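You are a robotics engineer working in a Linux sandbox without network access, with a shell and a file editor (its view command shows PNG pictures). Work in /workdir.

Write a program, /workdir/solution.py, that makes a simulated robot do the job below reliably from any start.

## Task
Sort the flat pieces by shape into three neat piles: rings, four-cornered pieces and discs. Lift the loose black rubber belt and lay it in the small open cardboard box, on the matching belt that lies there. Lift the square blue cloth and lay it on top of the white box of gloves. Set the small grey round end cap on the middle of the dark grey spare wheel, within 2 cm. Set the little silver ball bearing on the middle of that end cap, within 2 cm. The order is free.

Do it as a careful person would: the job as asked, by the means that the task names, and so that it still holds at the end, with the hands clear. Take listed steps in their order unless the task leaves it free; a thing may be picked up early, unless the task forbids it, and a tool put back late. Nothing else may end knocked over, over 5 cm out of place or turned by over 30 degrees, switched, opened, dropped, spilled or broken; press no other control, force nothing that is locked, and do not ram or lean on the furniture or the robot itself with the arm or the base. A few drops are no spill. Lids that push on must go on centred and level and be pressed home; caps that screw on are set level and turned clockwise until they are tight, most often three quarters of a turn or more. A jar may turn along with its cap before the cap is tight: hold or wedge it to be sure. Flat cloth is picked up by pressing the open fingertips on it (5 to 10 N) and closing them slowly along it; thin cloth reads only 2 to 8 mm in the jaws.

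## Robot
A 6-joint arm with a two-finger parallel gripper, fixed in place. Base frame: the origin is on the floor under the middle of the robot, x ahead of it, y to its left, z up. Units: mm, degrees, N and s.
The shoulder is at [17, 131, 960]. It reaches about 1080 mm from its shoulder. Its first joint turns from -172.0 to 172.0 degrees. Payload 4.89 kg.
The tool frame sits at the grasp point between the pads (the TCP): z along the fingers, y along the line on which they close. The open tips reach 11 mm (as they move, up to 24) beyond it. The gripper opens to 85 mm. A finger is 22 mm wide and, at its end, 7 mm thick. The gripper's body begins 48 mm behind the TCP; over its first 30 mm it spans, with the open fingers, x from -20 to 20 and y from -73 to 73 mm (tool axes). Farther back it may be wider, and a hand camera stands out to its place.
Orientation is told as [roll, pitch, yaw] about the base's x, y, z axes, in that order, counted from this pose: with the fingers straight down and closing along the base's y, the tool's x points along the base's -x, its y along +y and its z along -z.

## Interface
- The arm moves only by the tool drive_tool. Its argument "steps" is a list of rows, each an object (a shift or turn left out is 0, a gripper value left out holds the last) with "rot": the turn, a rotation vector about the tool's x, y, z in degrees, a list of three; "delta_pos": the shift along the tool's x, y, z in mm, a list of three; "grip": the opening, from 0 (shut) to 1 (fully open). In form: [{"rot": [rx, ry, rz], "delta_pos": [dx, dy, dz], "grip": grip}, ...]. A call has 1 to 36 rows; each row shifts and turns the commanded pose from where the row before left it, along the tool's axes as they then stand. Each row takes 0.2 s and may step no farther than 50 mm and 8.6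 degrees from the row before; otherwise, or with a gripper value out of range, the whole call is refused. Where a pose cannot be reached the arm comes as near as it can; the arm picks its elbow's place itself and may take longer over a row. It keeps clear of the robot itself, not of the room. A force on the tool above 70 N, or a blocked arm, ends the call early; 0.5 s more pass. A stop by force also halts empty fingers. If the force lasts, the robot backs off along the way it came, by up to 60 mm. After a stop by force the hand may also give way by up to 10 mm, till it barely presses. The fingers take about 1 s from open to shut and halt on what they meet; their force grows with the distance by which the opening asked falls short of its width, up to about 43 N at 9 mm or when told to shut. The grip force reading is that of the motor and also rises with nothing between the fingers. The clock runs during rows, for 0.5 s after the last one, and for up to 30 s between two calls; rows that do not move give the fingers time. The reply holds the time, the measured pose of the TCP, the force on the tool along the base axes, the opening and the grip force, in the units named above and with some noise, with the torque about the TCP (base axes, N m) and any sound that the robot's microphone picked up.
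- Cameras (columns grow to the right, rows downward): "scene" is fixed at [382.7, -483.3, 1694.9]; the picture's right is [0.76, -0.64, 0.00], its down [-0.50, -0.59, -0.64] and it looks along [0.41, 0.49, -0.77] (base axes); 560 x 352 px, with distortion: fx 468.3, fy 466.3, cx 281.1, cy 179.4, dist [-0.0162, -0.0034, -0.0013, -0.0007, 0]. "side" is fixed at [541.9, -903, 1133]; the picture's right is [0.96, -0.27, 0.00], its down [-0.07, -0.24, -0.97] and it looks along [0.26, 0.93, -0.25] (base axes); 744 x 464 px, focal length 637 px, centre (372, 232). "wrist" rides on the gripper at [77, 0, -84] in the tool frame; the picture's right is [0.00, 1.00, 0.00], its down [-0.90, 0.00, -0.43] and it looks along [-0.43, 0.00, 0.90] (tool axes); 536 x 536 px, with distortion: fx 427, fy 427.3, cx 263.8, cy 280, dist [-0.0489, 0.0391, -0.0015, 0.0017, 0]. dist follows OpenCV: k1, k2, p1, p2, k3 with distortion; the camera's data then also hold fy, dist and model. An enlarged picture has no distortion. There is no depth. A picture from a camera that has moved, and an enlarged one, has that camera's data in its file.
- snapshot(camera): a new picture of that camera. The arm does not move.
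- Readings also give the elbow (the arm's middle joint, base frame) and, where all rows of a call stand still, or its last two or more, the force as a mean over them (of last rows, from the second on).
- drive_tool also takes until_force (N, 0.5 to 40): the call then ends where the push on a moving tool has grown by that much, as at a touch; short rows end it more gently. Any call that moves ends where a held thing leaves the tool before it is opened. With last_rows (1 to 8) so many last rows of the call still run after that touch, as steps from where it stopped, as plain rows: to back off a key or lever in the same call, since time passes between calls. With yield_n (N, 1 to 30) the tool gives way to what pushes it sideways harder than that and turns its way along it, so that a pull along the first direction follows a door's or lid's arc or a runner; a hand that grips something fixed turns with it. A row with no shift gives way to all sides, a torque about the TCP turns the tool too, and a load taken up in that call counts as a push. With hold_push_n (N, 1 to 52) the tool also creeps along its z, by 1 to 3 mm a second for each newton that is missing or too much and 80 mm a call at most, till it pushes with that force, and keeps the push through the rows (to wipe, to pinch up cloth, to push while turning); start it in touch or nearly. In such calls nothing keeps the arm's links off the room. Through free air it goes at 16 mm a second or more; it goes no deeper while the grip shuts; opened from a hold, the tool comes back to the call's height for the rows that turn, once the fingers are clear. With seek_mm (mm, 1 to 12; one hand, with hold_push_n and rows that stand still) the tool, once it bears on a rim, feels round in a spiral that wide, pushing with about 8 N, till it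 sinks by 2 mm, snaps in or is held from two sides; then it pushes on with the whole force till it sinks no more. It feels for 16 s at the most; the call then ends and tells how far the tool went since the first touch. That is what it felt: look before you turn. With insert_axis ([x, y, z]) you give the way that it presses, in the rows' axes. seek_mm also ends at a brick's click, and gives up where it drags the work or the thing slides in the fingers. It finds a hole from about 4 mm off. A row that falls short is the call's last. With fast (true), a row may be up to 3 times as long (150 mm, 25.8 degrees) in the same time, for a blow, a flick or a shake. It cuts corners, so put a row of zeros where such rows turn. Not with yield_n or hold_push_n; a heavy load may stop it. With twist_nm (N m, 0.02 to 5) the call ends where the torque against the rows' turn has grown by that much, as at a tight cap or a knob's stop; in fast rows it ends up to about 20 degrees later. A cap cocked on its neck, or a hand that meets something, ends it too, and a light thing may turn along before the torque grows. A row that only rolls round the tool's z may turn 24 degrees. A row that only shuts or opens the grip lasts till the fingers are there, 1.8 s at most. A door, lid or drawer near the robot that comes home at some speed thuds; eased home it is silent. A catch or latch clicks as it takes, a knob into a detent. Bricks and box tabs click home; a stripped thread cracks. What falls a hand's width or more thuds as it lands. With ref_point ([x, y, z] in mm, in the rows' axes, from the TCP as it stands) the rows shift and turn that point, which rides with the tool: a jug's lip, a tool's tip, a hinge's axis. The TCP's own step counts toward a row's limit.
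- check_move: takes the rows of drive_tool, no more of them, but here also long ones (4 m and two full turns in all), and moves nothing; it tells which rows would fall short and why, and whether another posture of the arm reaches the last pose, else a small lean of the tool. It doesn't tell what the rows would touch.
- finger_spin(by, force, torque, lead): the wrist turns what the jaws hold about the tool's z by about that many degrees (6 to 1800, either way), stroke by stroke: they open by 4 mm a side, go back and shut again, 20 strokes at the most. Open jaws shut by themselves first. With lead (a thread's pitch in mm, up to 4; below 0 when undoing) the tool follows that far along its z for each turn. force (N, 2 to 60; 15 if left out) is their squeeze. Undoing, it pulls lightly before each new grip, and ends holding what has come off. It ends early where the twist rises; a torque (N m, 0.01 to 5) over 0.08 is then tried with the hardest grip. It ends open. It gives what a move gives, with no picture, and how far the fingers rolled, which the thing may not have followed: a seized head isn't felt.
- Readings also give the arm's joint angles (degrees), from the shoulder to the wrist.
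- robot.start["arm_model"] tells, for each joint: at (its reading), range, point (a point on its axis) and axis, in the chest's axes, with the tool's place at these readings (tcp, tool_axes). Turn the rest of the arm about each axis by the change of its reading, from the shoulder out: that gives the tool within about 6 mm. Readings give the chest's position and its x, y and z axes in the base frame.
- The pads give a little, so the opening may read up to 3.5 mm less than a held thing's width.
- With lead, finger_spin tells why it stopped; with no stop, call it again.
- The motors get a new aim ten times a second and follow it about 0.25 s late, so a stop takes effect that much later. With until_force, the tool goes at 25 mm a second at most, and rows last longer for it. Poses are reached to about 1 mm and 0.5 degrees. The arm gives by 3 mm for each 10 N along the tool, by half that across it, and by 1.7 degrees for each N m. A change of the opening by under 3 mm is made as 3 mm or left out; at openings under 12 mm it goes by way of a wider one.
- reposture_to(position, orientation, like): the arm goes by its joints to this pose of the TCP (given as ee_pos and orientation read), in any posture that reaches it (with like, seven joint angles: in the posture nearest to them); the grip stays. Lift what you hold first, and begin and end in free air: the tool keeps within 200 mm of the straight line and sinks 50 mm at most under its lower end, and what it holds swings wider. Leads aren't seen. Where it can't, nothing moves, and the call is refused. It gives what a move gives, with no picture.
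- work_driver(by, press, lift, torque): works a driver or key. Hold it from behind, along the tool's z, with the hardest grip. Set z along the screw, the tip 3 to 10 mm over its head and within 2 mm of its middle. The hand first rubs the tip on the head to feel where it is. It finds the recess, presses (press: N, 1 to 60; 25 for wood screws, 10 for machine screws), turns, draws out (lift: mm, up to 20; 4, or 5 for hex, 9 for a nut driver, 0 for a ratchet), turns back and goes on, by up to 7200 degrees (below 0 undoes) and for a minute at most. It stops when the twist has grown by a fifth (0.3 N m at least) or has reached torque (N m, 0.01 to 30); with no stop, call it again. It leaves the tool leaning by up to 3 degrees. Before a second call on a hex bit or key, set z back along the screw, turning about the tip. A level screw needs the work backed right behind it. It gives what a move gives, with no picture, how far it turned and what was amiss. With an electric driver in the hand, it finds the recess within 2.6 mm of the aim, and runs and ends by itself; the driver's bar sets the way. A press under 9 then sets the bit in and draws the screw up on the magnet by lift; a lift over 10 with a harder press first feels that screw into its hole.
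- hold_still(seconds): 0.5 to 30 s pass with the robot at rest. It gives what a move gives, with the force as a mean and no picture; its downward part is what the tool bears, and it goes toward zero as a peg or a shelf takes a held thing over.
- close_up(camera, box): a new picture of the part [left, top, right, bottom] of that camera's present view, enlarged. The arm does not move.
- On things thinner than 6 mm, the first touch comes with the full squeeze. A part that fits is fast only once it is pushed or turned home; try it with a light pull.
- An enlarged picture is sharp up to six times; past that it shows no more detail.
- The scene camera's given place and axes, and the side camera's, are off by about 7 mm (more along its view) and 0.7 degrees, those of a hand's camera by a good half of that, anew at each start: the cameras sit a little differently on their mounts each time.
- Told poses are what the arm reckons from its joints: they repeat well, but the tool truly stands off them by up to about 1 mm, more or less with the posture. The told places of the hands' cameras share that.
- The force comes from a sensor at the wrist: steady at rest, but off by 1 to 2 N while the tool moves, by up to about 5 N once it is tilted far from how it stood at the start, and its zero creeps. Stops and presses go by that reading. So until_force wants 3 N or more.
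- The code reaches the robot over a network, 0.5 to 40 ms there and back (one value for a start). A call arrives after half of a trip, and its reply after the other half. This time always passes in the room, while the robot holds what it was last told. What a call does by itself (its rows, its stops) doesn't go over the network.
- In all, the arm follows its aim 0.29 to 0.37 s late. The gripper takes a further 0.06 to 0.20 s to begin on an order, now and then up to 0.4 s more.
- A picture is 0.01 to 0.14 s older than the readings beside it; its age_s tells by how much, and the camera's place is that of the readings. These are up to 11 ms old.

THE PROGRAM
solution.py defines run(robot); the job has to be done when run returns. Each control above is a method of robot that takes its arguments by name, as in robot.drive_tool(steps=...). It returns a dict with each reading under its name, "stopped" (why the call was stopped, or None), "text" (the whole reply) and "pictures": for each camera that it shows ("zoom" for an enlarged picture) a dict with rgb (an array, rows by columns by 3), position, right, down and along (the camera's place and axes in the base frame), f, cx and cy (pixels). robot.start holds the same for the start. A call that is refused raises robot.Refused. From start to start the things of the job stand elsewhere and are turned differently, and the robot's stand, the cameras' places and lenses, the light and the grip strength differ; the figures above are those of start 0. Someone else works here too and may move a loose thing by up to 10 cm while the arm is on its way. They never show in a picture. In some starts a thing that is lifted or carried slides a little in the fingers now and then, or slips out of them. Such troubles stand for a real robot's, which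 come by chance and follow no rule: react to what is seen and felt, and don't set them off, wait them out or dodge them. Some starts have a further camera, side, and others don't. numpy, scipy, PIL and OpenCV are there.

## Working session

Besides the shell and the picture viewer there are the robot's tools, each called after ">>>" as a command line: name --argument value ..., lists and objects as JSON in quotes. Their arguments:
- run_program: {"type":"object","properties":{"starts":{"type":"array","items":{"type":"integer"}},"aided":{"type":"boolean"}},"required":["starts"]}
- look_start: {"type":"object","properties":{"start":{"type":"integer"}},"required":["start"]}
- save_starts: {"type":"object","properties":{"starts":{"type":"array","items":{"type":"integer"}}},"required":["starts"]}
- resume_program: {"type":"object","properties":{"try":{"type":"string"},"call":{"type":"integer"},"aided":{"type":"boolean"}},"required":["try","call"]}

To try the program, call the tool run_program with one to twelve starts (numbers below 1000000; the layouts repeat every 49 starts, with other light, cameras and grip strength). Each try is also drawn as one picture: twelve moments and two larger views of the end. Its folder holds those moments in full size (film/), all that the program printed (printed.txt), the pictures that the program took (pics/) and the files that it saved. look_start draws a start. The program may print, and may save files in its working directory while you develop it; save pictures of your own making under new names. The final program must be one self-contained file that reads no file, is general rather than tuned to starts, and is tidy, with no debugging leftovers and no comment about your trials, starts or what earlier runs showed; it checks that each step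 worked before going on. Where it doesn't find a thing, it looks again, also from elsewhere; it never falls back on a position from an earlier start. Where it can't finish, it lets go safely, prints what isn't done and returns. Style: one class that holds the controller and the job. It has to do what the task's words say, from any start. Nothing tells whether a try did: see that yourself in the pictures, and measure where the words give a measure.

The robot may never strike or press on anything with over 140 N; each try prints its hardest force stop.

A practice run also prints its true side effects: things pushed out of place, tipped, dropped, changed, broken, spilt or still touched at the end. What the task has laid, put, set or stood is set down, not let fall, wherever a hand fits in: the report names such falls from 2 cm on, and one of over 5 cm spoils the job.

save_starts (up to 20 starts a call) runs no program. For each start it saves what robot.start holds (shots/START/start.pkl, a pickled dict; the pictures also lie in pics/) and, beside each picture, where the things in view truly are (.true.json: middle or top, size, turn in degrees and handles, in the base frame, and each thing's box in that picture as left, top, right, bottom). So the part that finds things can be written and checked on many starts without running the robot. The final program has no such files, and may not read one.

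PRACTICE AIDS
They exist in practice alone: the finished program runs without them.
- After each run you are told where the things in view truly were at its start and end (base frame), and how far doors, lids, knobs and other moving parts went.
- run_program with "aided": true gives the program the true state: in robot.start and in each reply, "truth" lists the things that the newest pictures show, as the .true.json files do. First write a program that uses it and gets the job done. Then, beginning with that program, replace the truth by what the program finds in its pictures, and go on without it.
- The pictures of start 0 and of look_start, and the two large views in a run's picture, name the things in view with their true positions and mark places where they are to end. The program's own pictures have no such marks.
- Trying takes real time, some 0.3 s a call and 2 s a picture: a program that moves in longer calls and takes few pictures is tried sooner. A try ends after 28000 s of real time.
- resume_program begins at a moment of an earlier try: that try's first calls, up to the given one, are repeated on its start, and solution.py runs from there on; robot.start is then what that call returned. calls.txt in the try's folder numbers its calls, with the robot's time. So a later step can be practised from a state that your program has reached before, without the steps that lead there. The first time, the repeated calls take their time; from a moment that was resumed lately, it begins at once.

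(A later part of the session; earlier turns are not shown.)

```bash
cd /workdir; cat src/b_see.py
```

```text
# ---------------------------------------------------------------- pictures

def camera_of(picture, mount=np.zeros(6)):
    """Place, axes and lens of a picture's camera, corrected by a shift and a turn on its mount."""
    axes = np.array([picture["right"], picture["down"], picture["along"]], float).T
    lens = np.array([[picture["f"], 0, picture["cx"]], [0, picture.get("fy", picture["f"]), picture["cy"]], [0, 0, 1.0]])
    return SimpleNamespace(eye=np.array(picture["position"]) + axes @ mount[:3],
                           axes=axes @ Rotation.from_rotvec(mount[3:6], degrees=True).as_matrix(),
                           lens=lens, bend=np.array(picture.get("dist", np.zeros(5)), float))


def project(camera, points):
    """Pixels of points; what lies far outside the field of view lands far outside the picture."""
    local = (points - camera.eye) @ camera.axes
    depth = np.maximum(local[..., 2], 1.0)
    x, y = local[..., 0] / depth, local[..., 1] / depth
    k1, k2, p1, p2, k3 = camera.bend
    square = np.minimum(x * x + y * y, 1.5)
    scale = 1 + square * (k1 + square * (k2 + square * k3))
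    near_x, near_y = np.clip(x, -1.2, 1.2), np.clip(y, -1.2, 1.2)
    bent_x = x * scale + 2 * p1 * near_x * near_y + p2 * (square + 2 * near_x ** 2)
    bent_y = y * scale + 2 * p2 * near_x * near_y + p1 * (square + 2 * near_y ** 2)
    return np.stack([bent_x, bent_y], -1) * np.diag(camera.lens)[:2] + camera.lens[:2, 2]


def rays_of(camera, pixels):
    """Lines of sight through pixels, in the camera's own axes."""
    flat = cv2.undistortPoints(np.asarray(pixels, float).reshape(-1, 1, 2), camera.lens, camera.bend)[:, 0]
    return np.column_stack([flat, np.ones(len(flat))])


def cast(camera, rays, height):
    """Where lines of sight meet a level plane."""
    lines = rays @ camera.axes.T
    return camera.eye + lines * ((height - camera.eye[2]) / lines[:, 2])[:, None]


def matched_specks(pictures):
    """For each picture and the next: both pictures, and their lines of sight to the specks that both show."""
    sift = cv2.SIFT_create(3000, contrastThreshold=0.015)
    found = [(picture, *sift.detectAndCompute(cv2.cvtColor(picture["rgb"], cv2.COLOR_RGB2GRAY), None)) for picture in pictures]
    matches = []
    for (first, spots_a, looks_a), (second, spots_b, looks_b) in zip(found, found[1:]):
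        pairs = cv2.BFMatcher().knnMatch(looks_a, looks_b, k=2) if min(len(spots_a), len(spots_b)) >= 10 else []
        good = [best for best, next_best in pairs if best.distance < 0.8 * next_best.distance]
        if len(good) >= 10:
            matches.append((first, rays_of(camera_of(first), [spots_a[match.queryIdx].pt for match in good]),
                            second, rays_of(camera_of(second), [spots_b[match.trainIdx].pt for match in good])))
    return matches


def speck_gaps(matches, height, mount=np.zeros(6)):
    """By how much the two sightings of each speck differ, if it lies at this height."""
    gaps = [cast(camera_of(first, mount), rays_a, height) - cast(camera_of(second, mount), rays_b, height)
            for first, rays_a, second, rays_b in matches]
    return np.vstack([np.zeros((0, 3)), *gaps])[:, :2]


def lined_up(matches, limit, height, mount=np.zeros(6)):
    return np.linalg.norm(speck_gaps(matches, height, mount), axis=1) < limit


def fit_bench_and_mount(matches, height):
    """The bench's height and the camera's mounting error under which the specks of the bench top line up best."""
    def misfit(guess, keep):
        return np.concatenate([speck_gaps(matches, guess[0], guess[1:])[keep].ravel(), guess[1:4] / 4, guess[4:] / 0.4])

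    fit = np.append(height, np.zeros(6))
    for limit in (25, 5, 1.5):
        fit = least_squares(misfit, fit, loss="soft_l1", f_scale=0.5, args=[lined_up(matches, limit, fit[0], fit[1:])]).x
    return fit[0], fit[1:]


def light_and_warmth(rgb):
    """Log brightness and log red-to-blue ratio of each pixel."""
    logs = np.log(cv2.GaussianBlur(rgb.astype(np.float32), (0, 0), 0.8) + 6)
    return logs.mean(axis=2), logs[..., 0] - logs[..., 2]


def cork_warmth(pictures):
    """The warmth of the bench top, which is what most of the grainy parts of the pictures show."""
    samples = []
    for picture in pictures:
        light, warmth = light_and_warmth(picture["rgb"])
        grain = cv2.blur(np.abs(light - cv2.GaussianBlur(light, (0, 0), 3)), (15, 15))
        samples.append(warmth[grain > np.median(grain)])
    return float(np.median(np.concatenate(samples)))


def view_of(picture, fingers, mount, warmth_of_cork):
    """A picture as three layers: brightness over the cork's, coolness over the cork's, and what isn't hidden."""
    light, warmth = light_and_warmth(picture["rgb"])
    cool = warmth_of_cork - warmth
    cork = np.abs(cool) < 0.06
    view = camera_of(picture, mount)
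    view.layers = np.dstack([light - np.median(light[cork] if cork.sum() > 500 else light), cool,
                             np.pad(np.ones_like(light[3:-3, 3:-3]), 3)])
    return hiding(view, fingers)


def hiding(view, blocks):
    """The view without the parts that these blocks, given by their corners, cover."""
    seen = view.layers[..., 2].copy()
    for corners in blocks:
        pixels = np.clip(project(view, corners), -4000, 4000).astype(np.int32)
        cv2.fillConvexPoly(seen, cv2.convexHull(pixels), 0)
    return SimpleNamespace(**{**vars(view), "layers": np.dstack([view.layers[..., :2], seen])})


def layers_at(view, points):
    """The view's three layers at a grid of points."""
    return cv2.split(cv2.remap(view.layers, np.float32(project(view, points)), None, cv2.INTER_LINEAR))


def plan_of(view, centre, reach, pitch=1.0):
    """The view laid flat on the level plane through centre: rows run along x and columns along y."""
    count = int(np.ceil(reach / pitch))
    steps = np.arange(-count, count + 1) * pitch
    points = centre + np.dstack(np.meshgrid(steps, steps, [0.0], indexing="ij"))
    light, cool, seen = layers_at(view, points)
    seen = (seen > 0.99).astype(np.float32)
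    edges = 0
    for layer in (light / 0.06, cool / 0.03):
        along_x, along_y = np.gradient(layer)
        edges = edges + (along_x + 1j * along_y) ** 2
    edges = cv2.erode(seen, None) * edges / (np.abs(edges) + 1)
    blue = ramp(cool, 0.8, 1.1)
    return SimpleNamespace(points=points, pitch=pitch, light=light, cool=cool, seen=seen, edges=edges,
                           blue=blue * seen, pale=ramp(cool, 0.06, 0.16) * (1 - blue) * seen)


def spread(layer, kernel):
    return cv2.filter2D(np.float32(layer), -1, np.float32(kernel), borderType=cv2.BORDER_CONSTANT)


def ring_mean(plan, layer, inner, outer):
    """For each place, the mean of a layer over what is seen of the ring about it."""
    count = int(outer / plan.pitch) + 1
    radius = np.hypot(*np.mgrid[-count:count + 1, -count:count + 1]) * plan.pitch
    ring = (radius >= inner) & (radius <= outer)
    return spread(layer * plan.seen, ring) / np.maximum(spread(plan.seen, ring), 0.4 * ring.sum())


def circle(radius):
    return radius * np.exp(1j * np.linspace(0, 2 * np.pi, int(12 * radius), endpoint=False))


def polygon(corners):
    return np.concatenate([np.linspace(a, b, int(2 * abs(b - a)) + 1, endpoint=False)
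                           for a, b in zip(corners, np.roll(corners, -1))])


def rectangle(length, width, yaw):
    corners = np.array([1, -1, -1, 1]) * length / 2 + 1j * np.array([1, 1, -1, -1]) * width / 2
    return polygon(corners * np.exp(1j * np.radians(yaw)))


def outline_match(plan, outline):
    """For each place, the share of an outline about it (points as x + iy) along which edges run."""
    tangent = np.roll(outline, -1) - np.roll(outline, 1)
    count = int(np.abs(outline).max() / plan.pitch) + 1
    cells = np.round(outline / plan.pitch) + count * (1 + 1j)
    kernel = np.zeros((2 * count + 1,) * 2, complex)
    np.add.at(kernel, (cells.real.astype(int), cells.imag.astype(int)), -(tangent / np.abs(tangent)) ** 2 / len(outline))
    return spread(plan.edges.real, kernel.real) + spread(plan.edges.imag, kernel.imag)


def peak(plan, score, near, within, yaw=0.0):
    """The best place of a score map within so far of near, as a thing that stands at near's height."""
    score = score * (np.linalg.norm(plan.points[..., :2] - near[:2], axis=2) <= within)
    row, column = np.unravel_index(np.argmax(score), score.shape)
    window = np.s_[max(row - 3, 0):row + 4, max(column - 3, 0):column + 4]
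    weight = np.maximum(score[window] - 0.85 * score[row, column], 0) + 1e-9
    place = np.average(plan.points[window].reshape(-1, 3), axis=0, weights=weight.ravel())
    return SimpleNamespace(place=at_height(place, near[2]), yaw=yaw, score=float(score[row, column]))


# ---------------------------------------------------------------- the things in a view
# Each finder looks within so far of near for a thing whose foot is at near's height,
# and gives its best guess with a score from 0 to 1.

def find_wheel(view, near, within):
    plan = plan_of(view, near + UP * WHEEL.height, within + 60, 1.5)
    grey = plan.pale * ramp(plan.cool, 0.2, 0.3) * ramp(-plan.light, -0.2, 0.1) * ramp(plan.light, -1.6, -1.2)
    score = ramp(outline_match(plan, circle(WHEEL.radius - 0.5)), 0, 0.8) * ring_mean(plan, grey, 25, 46)
    return peak(plan, score, near, within)


def find_cap(view, near, within):
    plan = plan_of(view, near + UP * CAP.flange / 2, within + 25)
    grey = plan.pale * ramp(plan.cool, 0.15, 0.28) * ramp(plan.light, -1.3, -0.9)
    cap = peak(plan, outline_match(plan, circle(CAP.radius)) * ring_mean(plan, grey, 0, 15), near, within)
    top = plan_of(view, cap.place + UP * CAP.height, 14, 0.5)
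    cap.yaw = max(range(0, 90, 2), key=lambda yaw: peak(
        top, outline_match(top, rectangle(CAP.boss, CAP.boss, yaw)), cap.place, 2).score)
    return cap


def find_bearing(view, near, within):
    plan = plan_of(view, near + UP * BEARING.height, within + 16, 1.0 if within > 60 else 0.5)
    bore = ramp(ring_mean(plan, plan.light, 6, 9.5) - ring_mean(plan, plan.light, 0, 3), 0.15, 0.5)
    edges = 0.6 * outline_match(plan, circle(BEARING.radius - 0.3)) + 0.4 * outline_match(plan, circle(BEARING.bore))
    steel = ring_mean(plan, ramp(plan.cool, -0.02, 0.08) * (1 - plan.blue) * ramp(plan.light, -1.7, -1.3), 6, 9.5)
    return peak(plan, edges * bore * steel, near, within)


def dark_lines(plan):
    """Thin things that are much darker than what lies on both sides of them."""
    size = 2 * int(12 / plan.pitch) + 1
    lit = np.where(plan.seen > 0, plan.light, -3).astype(np.float32)
    depth = cv2.morphologyEx(lit, cv2.MORPH_BLACKHAT, cv2.getStructuringElement(cv2.MORPH_ELLIPSE, (size, size)))
    return ramp(depth, 0.3, 0.8) * ramp(-plan.light, 0.4, 0.8) * plan.seen


def find_belt(view, near, within):
    plan = plan_of(view, near + UP * BELT.height / 2, within + 70, 1.5)
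    lines = dark_lines(plan)
    ring = ring_mean(plan, lines, BELT.radius - 2, BELT.radius + 2) - ring_mean(plan, lines, 0, 42)
    belt = peak(plan, ring * ramp(ring_mean(plan, plan.pale, 0, 42), 0.9, 0.6), near, within)
    belt.wall = [(belt.place + way(angle) * BELT.radius, angle) for angle in range(0, 360, 15)]
    return belt


def trace_belt(views, near, box):
    """The loose belt, however it is bent or tilted, as the points that lie on a dark line in every view; or None."""
    layers = [[plan_of(view, near + UP * height, 150, 2.0) for view in views] for height in range(2, 100, 2)]
    points = np.array([plans[0].points for plans in layers])
    dark = np.array([np.min([dark_lines(plan) for plan in plans], axis=0) for plans in layers]) > 0.6
    boxed = np.linalg.norm(points[..., :2] - box.place[:2], axis=-1) < BELT.radius + 8
    dark &= ~boxed | (points[..., 2] > box.place[2] + BELT_BOX.floor + BELT.height + 3)
    labels, count = ndimage.label(dark, np.ones((3, 3, 3)))
    if not count:
        return None
    points = points[labels == 1 + np.argmax(np.bincount(labels[dark] - 1))]
    middle, wall = points.mean(axis=0), []
    for angle in range(0, 360, 15):
        offsets = points - middle
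        crossing = points[(offsets @ way(angle) > 10) & (np.abs(offsets @ way(angle + 90)) < 3)]
        if len(crossing) >= 8:
            foot = at_height(np.median(crossing, axis=0), np.median(crossing[:, 2]) - BELT.height / 2)
            piece = points[np.linalg.norm(points[:, :2] - foot[:2], axis=1) < 14, :2]
            across = angle_of(np.linalg.eigh(np.cov(piece.T))[1][:, 0])
            wall.append((foot, angle + wrap(across - angle, 180)))
    return SimpleNamespace(place=at_height(middle, near[2]), wall=wall, score=1.0) if len(wall) > 6 else None


def find_belt_box(view, near, within):
    floor, rim = (plan_of(view, near + UP * height, within + 90, 3.0 if within > 250 else 1.5)
                  for height in (BELT_BOX.floor + BELT.height / 2, BELT_BOX.height))
    ring = ring_mean(floor, ramp(-floor.light, 0.5, 1.0), BELT.radius - 2, BELT.radius + 2)
    card = ring_mean(floor, floor.pale * ramp(floor.light, -0.5, -0.1), 0, 42)
    filled = ndimage.maximum_filter(ring * card, int(15 / floor.pitch))
    box = max((peak(rim, filled * outline_match(rim, rectangle(BELT_BOX.side - 1, BELT_BOX.side - 1, yaw)), near, within, yaw)
               for yaw in range(0, 90, 2)), key=lambda guess: guess.score)

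    def lid_seen(yaw):
        light, cool, seen = layers_at(view, lid_points(SimpleNamespace(place=box.place, yaw=yaw), np.linspace(0.1, 0.9, 12)))
        return np.mean(seen * (2 * ramp(cool, 0.06, 0.16) * ramp(cool, 0.5, 0.4) * ramp(light, -0.4, -0.1) - 1))

    box.yaw = max(box.yaw + np.arange(0, 360, 90), key=lid_seen)
    box.score = max(box.score, 0.0) ** 0.5
    return box


def rim_is_bare(view, box):
    """Whether the belt box's rim shows as pale card all round, with no rubber lying across it."""
    inside = plan_of(view, box.place + UP * BELT_BOX.height, BELT.radius).light
    band = rectangle(BELT_BOX.side - 1, BELT_BOX.side - 1, box.yaw) * np.linspace(0.968, 1.032, 9)[:, None]
    light, _, seen = layers_at(view, box.place + np.dstack([band.real, band.imag, np.full(band.shape, BELT_BOX.height)]))
    return np.all(light.max(axis=0)[seen.min(axis=0) > 0.99] > np.percentile(inside, (5, 80)).mean())


def find_glove_box(view, near, within):
    plan = plan_of(view, near + UP * GLOVE_BOX.height, within + 130, 2.5)
    white = ring_mean(plan, plan.pale * ramp(plan.light, -0.1, 0.15), 0, 55)
    printed = ring_mean(plan, ramp(plan.cool, 0.3, 0.5), 0, 60)
    inside = ramp(white, 0.2, 0.7) * ramp(printed, 0, 0.05)
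    rough = peak(plan, inside, near, within)
    if rough.score < 0.3:
        return SimpleNamespace(place=near, yaw=0.0, score=0.0)
    return max((peak(plan, inside * outline_match(plan, rectangle(GLOVE_BOX.length, GLOVE_BOX.width, yaw)), near, within, yaw)
                for yaw in range(0, 180, 2)), key=lambda guess: guess.score)


def white_beside(view, box):
    """The area of white card that shows beside the place where the glove box is taken to be."""
    corners = block_corners(box, GLOVE_BOX.length + 24, GLOVE_BOX.width + 24, GLOVE_BOX.height)
    plan = plan_of(hiding(view, [corners]), box.place + UP * GLOVE_BOX.height, 190, 2.0)
    near = block_gap(plan.points, box.place, box.yaw, GLOVE_BOX.length, GLOVE_BOX.width) < 70
    white = np.uint8(near & (plan.pale * ramp(plan.light, -0.1, 0.15) > 0.5))
    return cv2.morphologyEx(white, cv2.MORPH_OPEN, np.ones((4, 4))).sum() * plan.pitch ** 2


def find_cloth(view, near, within):
    plan = plan_of(view, near + UP * CLOTH.height, within + 180, 2.0)
    blue = cv2.morphologyEx(np.uint8(plan.blue > 0.5), cv2.MORPH_OPEN, np.ones((7, 7)))
    count, labels, stats, _ = cv2.connectedComponentsWithStats(blue)
    if count < 2:
        return SimpleNamespace(place=near, yaw=0.0, score=0.0)
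    points = plan.points[labels == 1 + np.argmax(stats[1:, cv2.CC_STAT_AREA])]
    share = len(points) * plan.pitch ** 2 / CLOTH.side ** 2
    return SimpleNamespace(place=at_height(points.mean(axis=0), near[2]), yaw=cv2.minAreaRect(np.float32(points[:, :2]))[2],
                           score=float(min(share, 1.0) ** 0.4), points=points)


def cloth_points(view, cloth, box):
    """The cloth's points in a view, with those that show against the glove box's top put at that height."""
    lifted = cast(view, (cloth.points - view.eye) @ view.axes, box.place[2] + GLOVE_BOX.height + CLOTH.height)
    on_top = block_gap(lifted, box.place, box.yaw, GLOVE_BOX.length, GLOVE_BOX.width) < 0
    return np.where(on_top[:, None], lifted, cloth.points)


FINDERS = {"belt box": find_belt_box, "glove box": find_glove_box, "wheel": find_wheel, "belt": find_belt,
           "cap": find_cap, "bearing": find_bearing, "cloth": find_cloth}
SURE = {"belt box": 0.45, "glove box": 0.45, "wheel": 0.5, "belt": 0.6, "cap": 0.55, "bearing": 0.55, "cloth": 0.4}
```

```bash
cd /workdir; sed -n 1,330p src/c_job.py
```

```text
# ---------------------------------------------------------------- the controller and the job

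class BenchJob:
    """Finds the things with the hand camera and does the four steps, checking each.

    A step that goes wrong raises RuntimeError; the hand is then made safe and the step is begun anew.
    A step whose things are nowhere to be found raises LookupError and is put off.
    """

    def __init__(self, robot):
        self.robot = robot
        self.things = {}
        self.held = None
        self.opening = FULL_OPENING
        self.blocked = []
        self.handled = set()
        self.mount = self.bench = self.cork = self.view = None
        self.note(robot.start)
        self.measure_arm(robot.start)

    # ------------------------------------------------------------ the arm

    def measure_arm(self, start):
        model = start["arm_model"]
        base, shoulder, _, elbow, wrist, bend, flange = np.array(model["point"])
        side, roll = np.array(model["axis"][1]), np.array(model["axis"][6])
        centre = flange + roll * ((bend - flange) @ roll)
        self.hub = np.array(start["chest position"]) + base @ np.array(start["chest axes"])
        self.side_offset = (centre - base) @ side
        self.wrist_length = np.linalg.norm(centre - bend)
        self.tool_length = np.linalg.norm(centre - model["tcp"])
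        self.span = 0.984 * sum(np.linalg.norm(np.cross(link, side)) for link in (elbow - shoulder, wrist - elbow))

    def note(self, reply):
        """Take in a reply's readings."""
        self.width = reply["grip_width"]
        self.tcp = np.array(reply["ee_pos"], float)
        self.axes = Rotation.from_euler("xyz", reply["orientation"], degrees=True).as_matrix() @ HANGING
        fingers = self.axes[:, 2]
        swing = Rotation.align_vectors([fingers], [-UP])[0]
        rough = reply["joint angles"][0] - reply["joint angles"][-1]
        yaw = rough + wrap(angle_of(-swing.inv().apply(self.axes[:, 0])) - rough)
        lean = swing.as_rotvec(degrees=True)
        self.pose = pose_of(self.tcp + TIP * fingers, yaw, -lean @ way(yaw + 90), lean @ way(yaw))

    def heading(self, point):
        return angle_of(point[:2] - self.hub[:2])

    def hand_at(self, tip, yaw, ahead=0.0, left=0.0):
        """A hand pose whose yaw is counted the short way round from the arm's heading."""
        return pose_of(tip, self.heading(tip) + wrap(yaw - self.heading(tip)), ahead, left)

    def reaches(self, pose):
        tcp, axes = frame_of(pose)
        centre = tcp - self.tool_length * axes[:, 2] - self.hub
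        side = way(angle_of(centre) + 90 - np.degrees(np.arcsin(min(1, self.side_offset / np.hypot(*centre[:2])))))
        out = np.cross(axes[:, 2], side)
        wrist = centre - self.side_offset * side - self.wrist_length * out / np.linalg.norm(out)
        return np.linalg.norm(wrist) <= self.span

    def in_reach(self, pose):
        """The pose with as much outward lean added as the arm needs to get there."""
        outward = way(self.heading(pose) - 8 - pose[3])[:2]
        for lean in range(56):
            leaning = np.concatenate([pose[:4], pose[4:] + lean * outward])
            if self.reaches(leaning):
                return leaning
        raise RuntimeError("it is out of reach")

    def drive(self, rows, **options):
        """Send rows to the arm; tell whether a touch that was asked for ended them."""
        for first in range(0, len(rows), 36):
            reply = self.robot.drive_tool(steps=rows[first:first + 36], **options)
            self.note(reply)
            if self.held and self.width < self.held.least:
                name, self.held = self.held.name, None
                self.things[name].place, self.things[name].score = at_height(self.pose, self.bench), 0.0
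                raise RuntimeError(f"the {name} slipped out of the fingers")
            if reply["stopped"] and "until_force" in options:
                return True
            if reply["stopped"]:
                raise RuntimeError(f"the arm {reply['stopped']}")
        return False

    def move(self, *poses, step=45.0, **options):
        """Go straight from pose to pose, by at most step a row."""
        rows, last, tcp, axes = [], self.pose, self.tcp, self.axes
        for pose in map(self.in_reach, poses):
            turn = abs(pose[3] - last[3]) + np.linalg.norm(pose[4:] - last[4:])
            count = int(np.ceil(max((np.linalg.norm(pose[:3] - last[:3]) + 0.2 * turn) / step, turn / 8, 1)))
            for share in np.arange(1, count + 1) / count:
                next_tcp, next_axes = frame_of(last + (pose - last) * share)
                rows.append({"rot": Rotation.from_matrix(axes.T @ next_axes).as_rotvec(degrees=True).tolist(),
                             "delta_pos": (axes.T @ (next_tcp - tcp)).tolist(), "grip": self.opening / FULL_OPENING})
                tcp, axes = next_tcp, next_axes
            last = pose
        return self.drive(rows, **options)

    def set_jaws(self, opening):
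        self.opening = opening
        self.drive([{"grip": opening / FULL_OPENING}])

    def feel_down(self, pose, beyond):
        """Go gently down to a pose and so far beyond it; give the height over it of the first touch, or None."""
        for height, step in ((8.0, 5.0), (-beyond, 1.5)):
            if self.pose[2] > pose[2] + height and self.move(raised(pose, height), step=step, until_force=3.5):
                return self.pose[2] - pose[2]
        return None

    # ------------------------------------------------------------ keeping clear of things

    def solids(self, points, without=()):
        for name, thing in self.things.items():
            if name not in without and not (self.held and name == self.held.name):
                yield from solids_of(name, thing, points)

    def hand(self, pose, opening):
        tcp, axes = frame_of(pose)
        return tcp + hand_points(opening) @ axes.T

    def room(self, pose, opening, without=(), under=False):
        """The hand's least distance from the known things, if it comes from above or (under) from the side."""
        points = self.hand(pose, opening)
        least = 100.0
        for gap, foot, top in self.solids(points, without):
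            level = np.maximum(points[:, 2] - top, foot - points[:, 2] if under else -np.inf)
            least = min(least, np.maximum(gap, level).min())
        return least

    def above_things(self, pose):
        """The pose, raised until the hand and its load are clear of the known things."""
        if self.held:
            pose = raised(pose, max(self.safe_height([pose]) - pose[2], 0))
        while self.room(self.in_reach(pose), max(self.opening, self.width)) < 3:
            pose = raised(pose, 10)
        return pose

    def safe_height(self, poses):
        """The fingertips' height at which the hand and its load clear everything near these poses."""
        height = self.bench
        for pose in poses:
            points = self.hand(pose, max(self.opening, self.width))
            if self.held:
                tcp, axes = frame_of(pose)
                points = np.vstack([points, tcp + self.held.points @ axes.T])
            height = max(height, (self.bench + pose[2] - points[:, 2]).max())
            for gap, _, top in self.solids(points):
                height = np.max((top + pose[2] - points[:, 2])[gap < 30], initial=height)
        return height + 15

    def travel(self, goal):
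        """Go up, over and down to a pose, as low as the things on the way allow."""
        goal, step = self.in_reach(goal), 25.0 if self.held else 45.0
        if apart(goal, self.pose) < 8 and np.abs(goal - self.pose)[3:].max() < 8:
            self.move(goal, step=step)
            return
        height = self.safe_height(np.linspace(self.pose, goal, 25))
        if not self.held and apart(goal, self.pose) > 60:
            height = max(height, self.bench + BELT_BOX.height + BELT_BOX.lid_rise + 20)
        self.move(*(raised(end, height - end[2]) for end in (self.pose, goal) if end[2] < height), goal, step=step)

    def effort(self, pose, room):
        """How awkward a pose is for a grasp or a release, with so much room around the hand."""
        twist = abs(pose[3] - self.heading(pose))
        return (0.2 * twist + 2 * max(twist - 110, 0) + 0.1 * abs(pose[3] - self.pose[3]) + 1.5 * abs(pose[4])
                + 2 * max(16 - room, 0) + 20 * max(5 - room, 0)
                + 1000 * (twist > 150 or not self.reaches(raised(pose, 45)))
                + 100 * sum(apart(pose, old) < 15 and abs(wrap(pose[3] - old[3], 180)) < 25 for old in self.blocked))

    def easiest(self, poses, opening, without):
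        """The least awkward of these poses, and its effort."""
        efforts = [self.effort(pose, self.room(pose, opening, without)) for pose in poses]
        return poses[int(np.argmin(efforts))], min(efforts)

    # ------------------------------------------------------------ looking

    def picture(self):
        """A picture of the hand camera, once the hand is at rest, and the corners of the fingers that show in it."""
        self.set_jaws(self.opening)
        return (self.robot.snapshot(camera="wrist")["pictures"]["wrist"],
                [self.tcp + block @ self.axes.T for block in finger_blocks(self.width)])

    def look(self):
        self.view = view_of(*self.picture(), self.mount, self.cork)
        return self.view

    def view_pose(self, point, height, turn=0.0, tilt=CAMERA_TILT):
        """A pose with the fingertips so high over a point, from which the camera looks at it.

        The line of sight is tilted by tilt from upright, in the direction that is turn left of the arm's heading.
        """
        twist = np.clip(wrap(turn), -80, 80)
        for extra in range(0, 60, 2):
            lean = tilt * way(turn - twist) - CAMERA_TILT * way(0) + extra * way(-twist)
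            pose = pose_of(point + UP * height, self.heading(point) + twist, *lean[:2])
            tcp, axes = frame_of(pose)
            eye, ray = tcp + axes @ CAMERA_PLACE, axes @ np.array([-np.tan(np.radians(CAMERA_TILT)), 0, 1])
            pose[:2] += (point - eye - ray * (point[2] - eye[2]) / ray[2])[:2]
            if self.reaches(pose):
                break
        return pose

    def look_at(self, point, height, turn=0.0, tilt=CAMERA_TILT):
        self.opening = 0.0 if self.held else FULL_OPENING
        self.travel(self.above_things(self.view_pose(point, height, turn, tilt)))
        return self.look()

    def sweep(self, radius=550.0, height=170.0, turn=0.0, lean=0.0):
        """Pictures from an arc over the bench, so far out from the shoulder and so high above it."""
        headings = sorted(np.linspace(-22, 50, 5), reverse=self.heading(self.pose) > 14)
        shots = []
        for heading in headings:
            goal = pose_of(self.hub + way(heading) * radius + UP * height, heading + turn, lean)
            self.move(raised(self.pose, 0 if shots else max(goal[2] - 100 - self.pose[2], 0)), goal)
            shots.append(self.picture())
        return shots

    def get_bearings(self):
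        """Find the bench's height and the camera's true place from the cork's specks, then the things."""
        shots = self.sweep()
        high = matched_specks([picture for picture, _ in shots])
        rough = max(np.arange(300.0, 1000.0, 4.0),
                    key=lambda height: sum(lined_up(high, limit, height).sum() for limit in (3, 6, 9)))
        if lined_up(high, 9, rough).sum() < 150:
            raise RuntimeError("the bench can't be found")
        for turn, tilt in ((-80, 32), (0, 2), (80, 32)):
            self.move(self.view_pose(at_height(self.hub + way(14) * 690, rough), 180, turn, tilt))
            shots.append(self.picture())
        close = [picture for picture, _ in shots[-3:]]
        low = matched_specks(close + close[:1])
        self.bench, self.mount = fit_bench_and_mount(high + low, rough)
        if abs(self.bench - rough) > 30 or lined_up(low, 1.5, self.bench, self.mount).sum() < 100:
            raise RuntimeError("the bench's height can't be made out")
        self.cork = cork_warmth(close)
        self.pick_out(FINDERS, shots)

    def pick_out(self, names, shots):
        """Note the best sighting of each of these things in some pictures; give the names of those found."""
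        views = [view_of(*shot, self.mount, self.cork) for shot in shots]
        found = []
        for name in names:
            best = max((self.sight(name, view, cast(view, UP[None], self.bench)[0], 450) for view in views),
                       key=lambda thing: thing.score)
            if best.score >= SURE[name]:
                self.things[name] = best
                found.append(name)
        return found

    def sight(self, name, view, near, within):
        """A view's best guess at a thing on the bench, or, for the small ones, on the wheel."""
        wheel, box = self.things.get("wheel"), self.things.get("belt box")
        if name == "belt" and box:
            view = hiding(view, [block_corners(box, BELT_BOX.side, BELT_BOX.side, BELT_BOX.height),
                                 lid_points(box, (0, 1)).reshape(-1, 3)])
        if name in ("cap", "bearing") and wheel and apart(wheel.place, near) < within + WHEEL.radius:
            on_wheel = FINDERS[name](view, wheel.place + UP * WHEEL.height, WHEEL.radius)
            if on_wheel.score >= SURE[name]:
                return on_wheel
        return FINDERS[name](view, at_height(near, self.bench), within)

    def spot(self, name, view, near, within):
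        """Note where a view shows a thing; tell whether it does."""
        thing = self.sight(name, view, near, within)
        if thing.score < SURE[name]:
            return False
        if name == "belt box" and "belt" in self.handled:
            thing.yaw = self.things[name].yaw + wrap(thing.yaw - self.things[name].yaw, 90)
        self.things[name] = thing
        return True

    def search(self, name):
        """Look for a thing from several sides around its last place, under the lid, and all over the bench."""
        looks = []
        if name in self.things:
            self.things[name].score = 0.0
            looks += [(at_height(self.things[name].place, self.bench), 240, turn) for turn in (0, 75, -75)]
        if name in ("cap", "bearing") and "belt box" in self.things and not self.held:
            box = self.things["belt box"]
            under = box.place + way(box.yaw) * (BELT_BOX.side + BELT_BOX.lid_reach) / 2
            looks += [(under, 125, box.yaw + side - self.heading(under), 48) for side in (180, 115, -115)]
        if any(self.spot(name, self.look_at(*look), look[0], 220) for look in looks):
            return
        if self.held:
            raise RuntimeError(f"the {name} isn't where it was")
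        self.opening = FULL_OPENING
        for arc in ({}, {"radius": 620, "height": 130, "turn": 70, "lean": 12},
                    {"radius": 620, "height": 130, "turn": -70, "lean": 12}, {"radius": 760, "height": 130, "lean": -10}):
            if self.pick_out([name], self.sweep(**arc)):
                return
        raise LookupError(f"the {name} can't be found")

    def known(self, name):
        """A thing as last seen; it is looked for first if it hasn't been seen yet, or has been lost since."""
        if name not in self.things or not self.things[name].score:
            self.search(name)
        return self.things[name]

    def home_in(self, name, pose_for, opening=FULL_OPENING):
        """Go to the pose that pose_for gives for a thing and look, until the thing is seen to be where it was.

        If it doesn't show from there, a look from elsewhere has to bear out its place.
        """
        borne_out = False
        for _ in range(7):
            before = self.known(name)
            self.opening = 0.0 if self.held else opening
            self.travel(self.above_things(pose_for(before)))
            shows = self.spot(name, self.look(), before.place, 130)
            if not (shows or borne_out):
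                self.search(name)
            steady = apart(self.things[name].place, before.place) < 6
            if steady and (shows or borne_out):
                return self.things[name]
            borne_out = steady
        raise RuntimeError(f"the {name} isn't seen at the same place twice")

    def inspect(self, name, height):
        """Make sure of a thing's place by a look from so high above it."""
        return self.home_in(name, lambda thing: self.view_pose(thing.place, height))

    # ------------------------------------------------------------ gripping and letting go

    def touch_down(self, grasp):
        """Feel for the surface under the open fingers; give the grasp at the height where shut ones just clear it."""
        self.travel(raised(grasp, min(self.pose[2] - grasp[2], 35)))
        height = self.feel_down(grasp, 8 + tip_shortfall(self.opening))
        if height is None:
            return grasp
        if height > 5:
            self.blocked.append(grasp)
```

```bash
cd /workdir; sed -n 331,660p src/c_job.py; cat dev/tail.py dev/x_fault.py
```

```text
            raise RuntimeError("the fingers didn't come down on the surface")
        return raised(grasp, height + tip_shortfall(self.opening) + 0.3)

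    def shut_on(self, name, least, most, points):
        """Shut the jaws and check by their width that they hold the thing, of which points tell the extent."""
        if self.opening:
            self.set_jaws(0.0)
        if not least < self.width < most:
            self.blocked.append(self.pose)
            raise RuntimeError(f"the fingers missed the {name}")
        self.handled.add(name)
        self.held = SimpleNamespace(name=name, least=least / 2, origin=self.pose.copy(),
                                    points=(np.array(points) - self.tcp) @ self.axes)

    def release(self, opening):
        self.held = None
        self.set_jaws(opening)
        self.move(raised(self.pose, 45), step=15)

    def put_back(self):
        origin = self.held.origin
        self.travel(raised(origin, 60))
        self.feel_down(origin, 5)

    def let_go(self):
        """Put back what the fingers hold, and get the hand clear."""
        if self.held:
            self.fails(self.put_back)
        self.release(min(max(self.opening, self.width + 12), FULL_OPENING))

    # ------------------------------------------------------------ the cap and the bearing

    def small_grasps(self, name, thing, lean):
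        """The poses with this lean that take the cap by the flats of its boss, or the bearing by its rim."""
        yaws = thing.yaw + np.arange(0, 360, 90) if name == "cap" else np.arange(0, 360, 15)
        return [self.hand_at(thing.place + UP * PAD_HALF * np.sin(np.radians(abs(lean))), yaw, lean) for yaw in yaws]

    def draw_out(self, name):
        """Reach in under the lid with leaning fingers and slide a small thing out into the open."""
        thing = self.inspect(name, 130)
        options = []
        for yaw, lean in product(range(0, 360, 15), (-42, -32, 32, 42)):
            inward = way(yaw) * np.sign(lean)
            tilt = np.radians(abs(lean))
            grasp = self.hand_at(thing.place + PAD_HALF * (inward * np.cos(tilt) + UP * np.sin(tilt)) - inward * 2, yaw, lean)
            entry = np.concatenate([grasp[:3] - inward * 65, grasp[3:]])
            room = min(self.room(entry, OPENINGS[name], [name]),
                       *(self.room(pose, OPENINGS[name], [name], under=True) for pose in np.linspace(entry, grasp, 5)))
            options.append((self.effort(entry, room) + 1000 * (not self.reaches(grasp)), entry, grasp))
        _, entry, grasp = min(options, key=lambda option: option[0])
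        self.opening = OPENINGS[name]
        self.travel(raised(entry, 35))
        lift = self.touch_down(entry)[2] - entry[2] + (CAP.flange + 1 if name == "cap" else 0)
        self.move(raised(entry, lift + 1))
        if self.move(raised(grasp, lift), step=5, until_force=4):
            self.blocked.append(entry)
        else:
            self.set_jaws(0.0)
        self.move(raised(entry, lift), step=6)
        thing.place = thing.place + entry[:3] - grasp[:3]
        self.release(OPENINGS[name])

    def pick_small(self, name, target):
        """Pick up the cap or the bearing, with a lean at which it can also be set down at target."""
        def effort_with(lean):
            return (self.easiest(self.small_grasps(name, self.things[name], lean), OPENINGS[name], [name])[1]
                    + self.easiest(self.small_releases(target, lean), OPENINGS["bearing"], STACK)[1])

        def grasp_of(thing):
            return self.easiest(self.small_grasps(name, thing, min(LEANS, key=effort_with)), OPENINGS[name], [name])[0]

        if self.room(grasp_of(self.known(name)), OPENINGS[name], [name]) < 3 and "belt box" in self.things:
            if lid_of(self.things["belt box"], self.things[name].place)[0] < 30:
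                self.draw_out(name)
        thing = self.home_in(name, lambda seen: raised(grasp_of(seen), 40), OPENINGS[name])
        grasp = self.touch_down(grasp_of(thing))
        self.move(raised(grasp, CAP.flange + 1 if name == "cap" else 0))
        radius = ROUND_THINGS[name].radius
        self.shut_on(name, 9, 2 * radius + 3, ring_about(thing.place, radius))
        self.move(raised(self.pose, 20), step=10)

    def small_releases(self, target, lean):
        return [self.hand_at(target + UP * PAD_HALF * np.sin(np.radians(abs(lean))), self.heading(target) + turn, lean)
                for turn in range(-150, 151, 30)]

    def release_over(self, target):
        """The pose at which the foot of the held thing stands on target."""
        pose = self.easiest(self.small_releases(target, self.held.origin[4]), OPENINGS["bearing"], STACK)[0]
        tcp, axes = frame_of(self.in_reach(pose))
        pose[:3] += target - (tcp + axes @ self.held.points.mean(axis=0))
        return pose

    def check_seat(self):
        """Note how far the held bearing has slid between the pads."""
        foot = self.tcp + self.axes @ self.held.points.mean(axis=0)
        seen = find_bearing(self.view, foot, 12)
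        if seen.score >= SURE["bearing"]:
            self.held.points = self.held.points + (seen.place - foot) @ self.axes

    def stack(self, name, support):
        """Set a small thing on the middle of its support."""
        def top_of(thing):
            return thing.place + UP * ROUND_THINGS[support].height

        self.pick_small(name, top_of(self.known(support)))
        for _ in range(3):
            self.home_in("wheel", lambda wheel: raised(self.release_over(
                wheel.place + UP * (WHEEL.height + (CAP.height if support == "cap" else 0))), 25))
            if support == "cap":
                self.check_seat()
                self.see_cap_on_wheel(0.35)
            goal = self.release_over(top_of(self.things[support]))
            self.move(raised(goal, 14), step=10)
            height = self.feel_down(goal, 8)
            if height is not None and height < 11:
                self.things[name].place = top_of(self.things[support])
                self.release(self.width + 14)
                return
            self.move(raised(goal, 25), step=10)
        raise RuntimeError(f"the {name} doesn't come to rest on the {support}")

    def see_cap_on_wheel(self, least_score):
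        cap = find_cap(self.view, self.things["wheel"].place + UP * WHEEL.height, 14)
        if cap.score < least_score:
            raise RuntimeError("the cap isn't on the middle of the wheel")
        self.things["cap"] = cap

    def set_cap(self):
        self.stack("cap", "wheel")

    def set_bearing(self):
        if apart(self.known("cap").place, self.known("wheel").place) > 20:
            raise LookupError("there is no cap on the wheel")
        self.stack("bearing", "cap")

    def check_cap(self):
        self.inspect("wheel", 110)
        self.see_cap_on_wheel(0.4)

    def check_bearing(self):
        self.check_cap()
        bearing = find_bearing(self.view, self.things["cap"].place + UP * CAP.height, 7)
        if bearing.score < SURE["bearing"]:
            raise RuntimeError("the bearing isn't on the middle of the cap")
        self.things["bearing"] = bearing

    # ------------------------------------------------------------ the belt

    def belt_pinch(self, wall, opening, hand, lean):
        """The best pinch on a belt's wall (points of its foot, with their outward angles), and its effort.

        hand tells on which side of the hand the ring is.
        """
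        lift = UP * PAD_HALF * np.sin(np.radians(abs(lean)))
        return self.easiest([self.hand_at(foot + lift, angle + 90 * hand, lean) for foot, angle in wall], opening, ["belt"])

    def belt_grasp(self, belt, hand, lean):
        return self.belt_pinch(belt.wall, OPENINGS["belt"], hand, lean)

    def belt_release(self, box, hand, lean):
        """The best pinch in a corner of the box, where the fingers have room beside the belt."""
        seat = box.place + UP * (BELT_BOX.floor + BELT.height)
        corners = [(seat + way(angle) * BELT.radius, angle) for angle in box.yaw + np.arange(45, 360, 90)]
        return self.belt_pinch(corners, 11, hand, lean)

    def way_out(self, belt):
        """The shortest level shift that takes the belt out from under the lid."""
        wall = np.array([foot for foot, _ in belt.wall])
        low = wall[wall[:, 2] < self.bench + 8]
        shifts = (way(angle) * distance for distance in range(0, 130, 10) for angle in range(0, 360, 30))
        return next((shift for shift in shifts if np.all(lid_of(self.things["belt box"], low + shift)[0] > 4)), np.zeros(3))

    def pick_belt(self, box):
        """Pinch the belt's wall and lift it a little; give the hand and the lean with which it is held."""
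        def style_for(belt):
            return min(product((1, -1), LEANS),
                       key=lambda style: self.belt_grasp(belt, *style)[1] + self.belt_release(box, *style)[1])

        belt = None
        if "belt" in self.handled:
            near = at_height(self.things["belt"].place, self.bench)
            belt = trace_belt([self.look_at(near, 170, turn, 30) for turn in (110, 0, -110)], near, box)
        if not belt:
            belt = self.home_in("belt", lambda seen: raised(self.belt_grasp(seen, *style_for(seen))[0], 85), OPENINGS["belt"])
        self.things["belt"], self.opening, style = belt, OPENINGS["belt"], style_for(belt)
        self.move(raised(self.touch_down(self.belt_grasp(belt, *style)[0]), 0.7))
        self.shut_on("belt", 1.0, 3.2, ring_about(self.pose[:3] - UP * BELT.hang, BELT.hang / 2))
        self.move(np.concatenate([self.pose[:3] + self.way_out(belt) + UP * 15, self.pose[3:]]), step=10)
        return style

    def box_belt(self):
        style = self.pick_belt(self.inspect("belt box", 150))

        def on_the_way_in(box, ahead, height):
            pose = self.belt_release(box, *style)[0]
            pose[:3] += (box.place - at_height(pose, box.place[2])) / BELT.radius * ahead + UP * height
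            return pose

        box = self.home_in("belt box", lambda seen: on_the_way_in(seen, 22, 110))
        path = [on_the_way_in(box, ahead, height) for ahead, height in ((22, 80), (22, 40), (12, 18), (1.5, 1))]
        self.move(path[0], step=15)
        if self.move(*path[1:3], step=5, until_force=8) or (self.feel_down(path[3], 2) or 0) > 9:
            raise RuntimeError("the belt doesn't go down into the box")
        self.things["belt"].place = box.place + UP * (BELT_BOX.floor + BELT.height)
        self.release(11)

    def check_belt(self):
        box = self.inspect("belt box", 150)
        if "belt" not in self.handled or not self.things["belt"].score or apart(self.things["belt"].place, box.place) > 20:
            raise RuntimeError("the belt isn't in the box")
        if not rim_is_bare(self.view, box):
            raise RuntimeError("the belt lies across the box's rim")

    # ------------------------------------------------------------ the cloth

    def cloth_grasp(self, cloth):
        """The best pinch a little inside the middle of one of the cloth's edges, closing across that edge."""
        points = cloth_points(self.view, cloth, self.things["glove box"])
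        middle = points.mean(axis=0)
        poses = []
        for angle in cloth.yaw + np.arange(0, 360, 90):
            ahead, aside = (points - middle) @ way(angle), (points - middle) @ way(angle + 90)
            edge = np.max(ahead, where=np.abs(aside) < 10, initial=0)
            poses.append(self.hand_at(points[np.argmin(np.hypot(ahead - edge + 28, aside))], angle - 90))
        return self.easiest(poses, OPENINGS["cloth"], ["cloth"])[0]

    def drape_poses(self, box):
        """The way, outward from the robot, along which the hanging cloth is drawn across the glove box."""
        top = box.place + UP * GLOVE_BOX.height
        outward = self.heading(top) + 25
        angle = outward + wrap(box.yaw - outward, 90)
        return [self.hand_at(top + way(angle) * ahead + UP * height, angle - 90)
                for ahead, height in ((-190, 215), (-160, 150), (-70, 110), (20, 58), (90, 10))]

    def pick_cloth(self):
        """Pinch the cloth and lift it until it hangs over the place where it lay."""
        cloth = self.inspect("cloth", 280)
        grasp = self.cloth_grasp(cloth)
        self.opening = OPENINGS["cloth"]
        self.travel(raised(grasp, self.bench + GLOVE_BOX.height + 25 - grasp[2]))
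        self.blocked.append(grasp)
        if not self.move(raised(grasp, self.bench - 10 - grasp[2]), step=4, until_force=5):
            raise RuntimeError("the fingers didn't come down on the cloth")
        self.opening = 0.0
        shares = np.maximum(1 - np.arange(10) / 7, 0)
        self.drive([{"grip": share * OPENINGS["cloth"] / FULL_OPENING} for share in shares], hold_push_n=7)
        self.shut_on("cloth", 2.0, 25, ring_about(self.pose[:3] - UP * CLOTH.hang, 40))
        self.blocked.pop()
        hanging = pose_of(at_height(cloth.place, self.pose[2] + CLOTH.hang + 20), grasp[3])
        self.move(self.pose + (hanging - self.pose) * [0.2, 0.2, 0.4, 0, 0, 0], hanging, step=30)

    def lay_cloth(self):
        def lookout(box):
            heading = self.heading(box.place)
            return self.hand_at(box.place - way(heading) * 220 + UP * 330, heading - 90, 0, 12)

        self.known("glove box")
        self.pick_cloth()
        box = self.home_in("glove box", lookout)
        path = self.drape_poses(box)
        self.move(*path[:2], step=25)
        self.move(*path[2:4], step=15)
        self.move(path[4], step=10, until_force=6)
        self.things["cloth"].place, self.things["cloth"].yaw = box.place + UP * GLOVE_BOX.height, box.yaw
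        self.held = None
        self.set_jaws(34)
        self.move(np.concatenate([self.pose[:3] - self.axes[:, 2] * 90, self.pose[3:]]), step=25)

    def check_cloth(self):
        box = self.known("glove box")
        top = box.place + UP * (GLOVE_BOX.height + CLOTH.height)
        plan = plan_of(self.look_at(top, 230), top, 200, 2.0)
        if plan.blue[block_gap(plan.points, top, box.yaw, GLOVE_BOX.length, GLOVE_BOX.width) < 0].mean() < 0.4:
            raise RuntimeError("the cloth doesn't lie on the glove box")
        if apart(plan.points[plan.blue > 0.5].mean(axis=0), top) > 32 or white_beside(self.view, box) > 600:
            raise RuntimeError("the cloth doesn't lie on the middle of the glove box")

    # ------------------------------------------------------------ the job

    def fails(self, action):
        """Run an action; give what went wrong, or None."""
        try:
            action()
        except (RuntimeError, LookupError, self.robot.Refused) as trouble:
            return trouble
        return None

    def see_to(self, do, check):
        """Do a step until its check holds, a few times at the most."""
        for _ in range(4):
            trouble = self.fails(do)
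            if trouble:
                self.fails(self.let_go)
            else:
                trouble = self.fails(check)
            if not trouble or isinstance(trouble, LookupError):
                return

    def run(self):
        steps = {"belt into its box": (self.box_belt, self.check_belt),
                 "cap on the wheel": (self.set_cap, self.check_cap),
                 "bearing on the cap": (self.set_bearing, self.check_bearing),
                 "cloth on the glove box": (self.lay_cloth, self.check_cloth)}
        trouble = self.fails(self.get_bearings) and self.fails(self.get_bearings)
        if trouble:
            print(f"Nothing is done: {trouble}.")
            return
        undone = dict.fromkeys(steps, "not begun")
        for _ in range(3):
            for name in undone:
                self.see_to(*steps[name])
            undone = {name: trouble for name, (_, check) in steps.items() if (trouble := self.fails(check))}
            if not undone:
                break
        for name, trouble in undone.items():
            print(f"Not done: {name} ({trouble}).")
        if not undone:
            print("All four steps are done and checked.")


def run(robot):
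    BenchJob(robot).run()


# ---- development logging only
import pickle as _pickle, time as _time
_LOG, _LINES = [], []
def _say(*a):
    _LINES.append(' '.join(str(x) for x in a))
def _wrap(name, fn):
    old = getattr(BenchJob, name)
    setattr(BenchJob, name, lambda self, *a, **k: fn(old, self, *a, **k))
def _note(old, self, reply):
    self._t = reply.get('time_s'); self._reply = reply
    return old(self, reply)
def _drive(old, self, rows, **o):
    try: return old(self, rows, **o)
    finally:
        r = self._reply
        _say(f'  {self._t:6.1f} drive {len(rows)} {o or ""} ->', self.pose.round(1).tolist(), 'w', self.width, 'F', r['wrist_force'], (r.get('stopped') or '')[:150], r.get('sound') or r.get('sounds') or '')
def _picture(old, self):
    self.set_jaws(self.opening); _LINES.pop()
    r = self.robot.snapshot(camera='wrist')
    p = r['pictures']['wrist']; f = [self.tcp + b @ self.axes.T for b in finger_blocks(self.width)]
    _LOG.append(dict(pic={k: v for k, v in p.items() if k != 'rgb'}, fingers=f, t=self._t, truth=r.get('truth'), held=self.held and self.held.name, pose=self.pose.copy()))
    _say(f'  {self._t:6.1f} picture #{len(_LOG)-1}')
    return p, f
def _sight(old, self, name, view, near, within):
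    t = old(self, name, view, near, within)
    if within < 400: _say(f'         sight {name} {t.place.round(1).tolist()} yaw {t.yaw:.0f} score {t.score:.2f}')
    return t
def _pick_out(old, self, names, shots):
    f = old(self, names, shots)
    _say('pick_out', {n: (self.things[n].place.round().tolist(), round(float(self.things[n].yaw)), round(self.things[n].score, 2)) for n in f}, 'missing', [n for n in names if n not in f])
    if len(f) < len(names): print('missing', [n for n in names if n not in f])
    return f
def _fails(old, self, action):
    _say('>>', action.__name__)
    t = old(self, action)
    if t: print(f'{self._t:.0f}s {action.__name__}: {repr(t)[:130]}'); _say('!!', action.__name__, repr(t))
    return t
def _search(old, self, name):
    print(f'{self._t:.0f}s search {name}'); _say('search', name)
    return old(self, name)
for _n, _f in dict(note=_note, drive=_drive, picture=_picture, sight=_sight, pick_out=_pick_out, fails=_fails, search=_search).items(): _wrap(_n, _f)
def run(robot):
    job = BenchJob(robot)
    try: job.run()
    finally:
        print(f'{job._t:.0f}s {len(_LOG)} pictures')
        open('trace.txt', 'w').write('\n'.join(_LINES) + '\n')
        _pickle.dump(dict(log=_LOG, mount=job.mount, bench=job.bench, cork=job.cork), open('log.pkl', 'wb'))

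# ---- fault injection (development only)
_RNG=None; _FAULT={}
def _faulty_drive(old, self, rows, **o):
    name=self.held and self.held.name
    if name in _FAULT and not o.get('hold_push_n') and 'delta_pos' in rows[0]:
        if _FAULT[name] < len(rows):
            k=_FAULT.pop(name)
            if k: old(self, rows[:k], **o)
            print(f'{self._t:.0f}s FAULT drop {name} at', self.pose[:3].round())
            _say('FAULT', name)
            self.robot.drive_tool(steps=[{'grip':(self.width+25)/85}]); self.robot.hold_still(seconds=0.6)
            return old(self, [{'grip':0.0}])
        _FAULT[name]-=len(rows)
    return old(self, rows, **o)
_wrap('drive', _faulty_drive)
def _faulty_drape(old, self, box):
    if 'shift' in _FAULT:
        s=_FAULT.pop('shift'); print('FAULT glove box off by', s.round()); box.place=box.place+s
    return old(self, box)
_wrap('drape_poses', _faulty_drape)
def _faulty_release(old, self, opening):
    if self.held: _FAULT.pop(self.held.name, None)
    return old(self, opening)
_wrap('release', _faulty_release)
_plain_run=run
def run(robot):
    rng=np.random.default_rng(int(robot.start['pictures']['wrist']['rgb'].sum())+SEED)
    for n,(a,b) in dict(belt=(3,42),cap=(2,18),bearing=(2,18),cloth=(8,55)).items():
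        if n in WHICH: _FAULT[n]=int(rng.integers(a,b))
    if 'shift' in WHICH and ('cloth' not in WHICH or rng.random()<0.4):
        _FAULT.pop('cloth',None); _FAULT['shift']=way(rng.uniform(0,360))*rng.uniform(45,95)
    _plain_run(robot)
```

```bash
cd /workdir; ls runs | tail -12; ls runs/028_start49; cat dev/rp.py; for s in 49 51; do echo == $s; grep -n -E 'FAULT|!!|>>' runs/028_start$s/trace.txt | head -40; done
```

```text
027_start37
027_start38
027_start39
027_start58
028_start49
028_start50
028_start51
028_start52
028_start53
028_start54
028_start56
028_start85
calls.txt
film
film.png
log.pkl
pics
printed.txt
solution.py
trace.txt
import pickle, glob, sys, cv2, numpy as np
exec(open('/workdir/src/a_head.py').read()); exec(open('/workdir/src/b_see.py').read())
np.set_printoptions(precision=1, suppress=True, linewidth=200)
def load(run):
    run=glob.glob(f'/workdir/runs/{run}')[0]
    D=pickle.load(open(run+'/log.pkl','rb'))
    files=[f for f in sorted(glob.glob(run+'/pics/*_wrist.png')) if '/000_' not in f]
    for e,f in zip(D['log'],files): e['file']=f
    D['dir']=run
    return D
def rgb(e): return cv2.imread(e['file'])[...,::-1].copy()
def view(D,k):
    e=D['log'][k]; return view_of(dict(e['pic'],rgb=rgb(e)),e['fingers'],D['mount'],D['cork'])
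def truth(D,k,name):
    for o in D['log'][k]['truth'] or []:
        if o['name']==name: return o
def sheet(items,out,cols=5,scale=0.6):
    ims=[]
    for D,k in items:
        im=cv2.resize(cv2.imread(D['log'][k]['file']),None,fx=scale,fy=scale,interpolation=cv2.INTER_AREA)
        cv2.putText(im,D['dir'].split('/')[-1]+f' #{k}',(3,14),0,.45,(0,255,255)); ims.append(im)
    while len(ims)%cols: ims.append(ims[0]*0)
    cv2.imwrite(out,np.vstack([np.hstack(ims[k:k+cols]) for k in range(0,len(ims),cols)]))
if __name__=='__main__':
    items=[]
    for a in sys.argv[1:]:
        r,ks=a.split(':'); D=load(r); items+=[(D,int(k)) for k in ks.split(',')]
    sheet(items,'/workdir/v/m1.png',min(5,len(items)))
== 49
1:>> get_bearings
19:>> box_belt
39:FAULT belt
41:!! box_belt RuntimeError('the belt slipped out of the fingers')
42:>> let_go
45:>> box_belt
60:!! box_belt RuntimeError('the fingers missed the belt')
61:>> let_go
64:>> box_belt
82:!! box_belt RuntimeError('the fingers missed the belt')
83:>> let_go
86:>> box_belt
104:!! box_belt RuntimeError('the fingers missed the belt')
105:>> let_go
108:>> set_cap
119:FAULT cap
121:!! set_cap RuntimeError('the cap slipped out of the fingers')
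122:>> let_go
125:>> set_cap
147:>> check_cap
151:>> set_bearing
162:FAULT bearing
164:!! set_bearing RuntimeError('the bearing slipped out of the fingers')
165:>> let_go
168:>> set_bearing
190:>> check_bearing
194:>> lay_cloth
203:FAULT cloth
205:!! lay_cloth RuntimeError('the cloth slipped out of the fingers')
206:>> let_go
209:>> lay_cloth
229:>> check_cloth
232:>> check_belt
239:!! check_belt RuntimeError("the belt isn't in the box")
240:>> check_cap
244:>> check_bearing
248:>> check_cloth
251:>> box_belt
263:!! box_belt RuntimeError("the fingers didn't come down on the surface")
264:>> let_go
== 51
1:>> get_bearings
19:>> box_belt
37:FAULT belt
39:!! box_belt RuntimeError('the belt slipped out of the fingers')
40:>> let_go
43:>> box_belt
58:!! box_belt RuntimeError('the fingers missed the belt')
59:>> let_go
62:>> box_belt
80:!! box_belt RuntimeError('the fingers missed the belt')
81:>> let_go
84:>> box_belt
116:!! box_belt RuntimeError("the belt box isn't where it was")
117:>> let_go
118:>> put_back
124:>> set_cap
135:FAULT cap
137:!! set_cap RuntimeError('the cap slipped out of the fingers')
138:>> let_go
141:>> set_cap
163:>> check_cap
167:>> set_bearing
178:FAULT bearing
180:!! set_bearing RuntimeError('the bearing slipped out of the fingers')
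181:>> let_go
184:>> set_bearing
206:>> check_bearing
210:>> lay_cloth
219:FAULT cloth
221:!! lay_cloth RuntimeError('the cloth slipped out of the fingers')
222:>> let_go
225:>> lay_cloth
248:>> check_cloth
251:!! check_cloth RuntimeError("the cloth doesn't lie on the glove box")
252:>> lay_cloth
274:>> check_cloth
277:>> check_belt
285:!! check_belt RuntimeError("the belt lies across the box's rim")
286:>> check_cap
290:>> check_bearing
```

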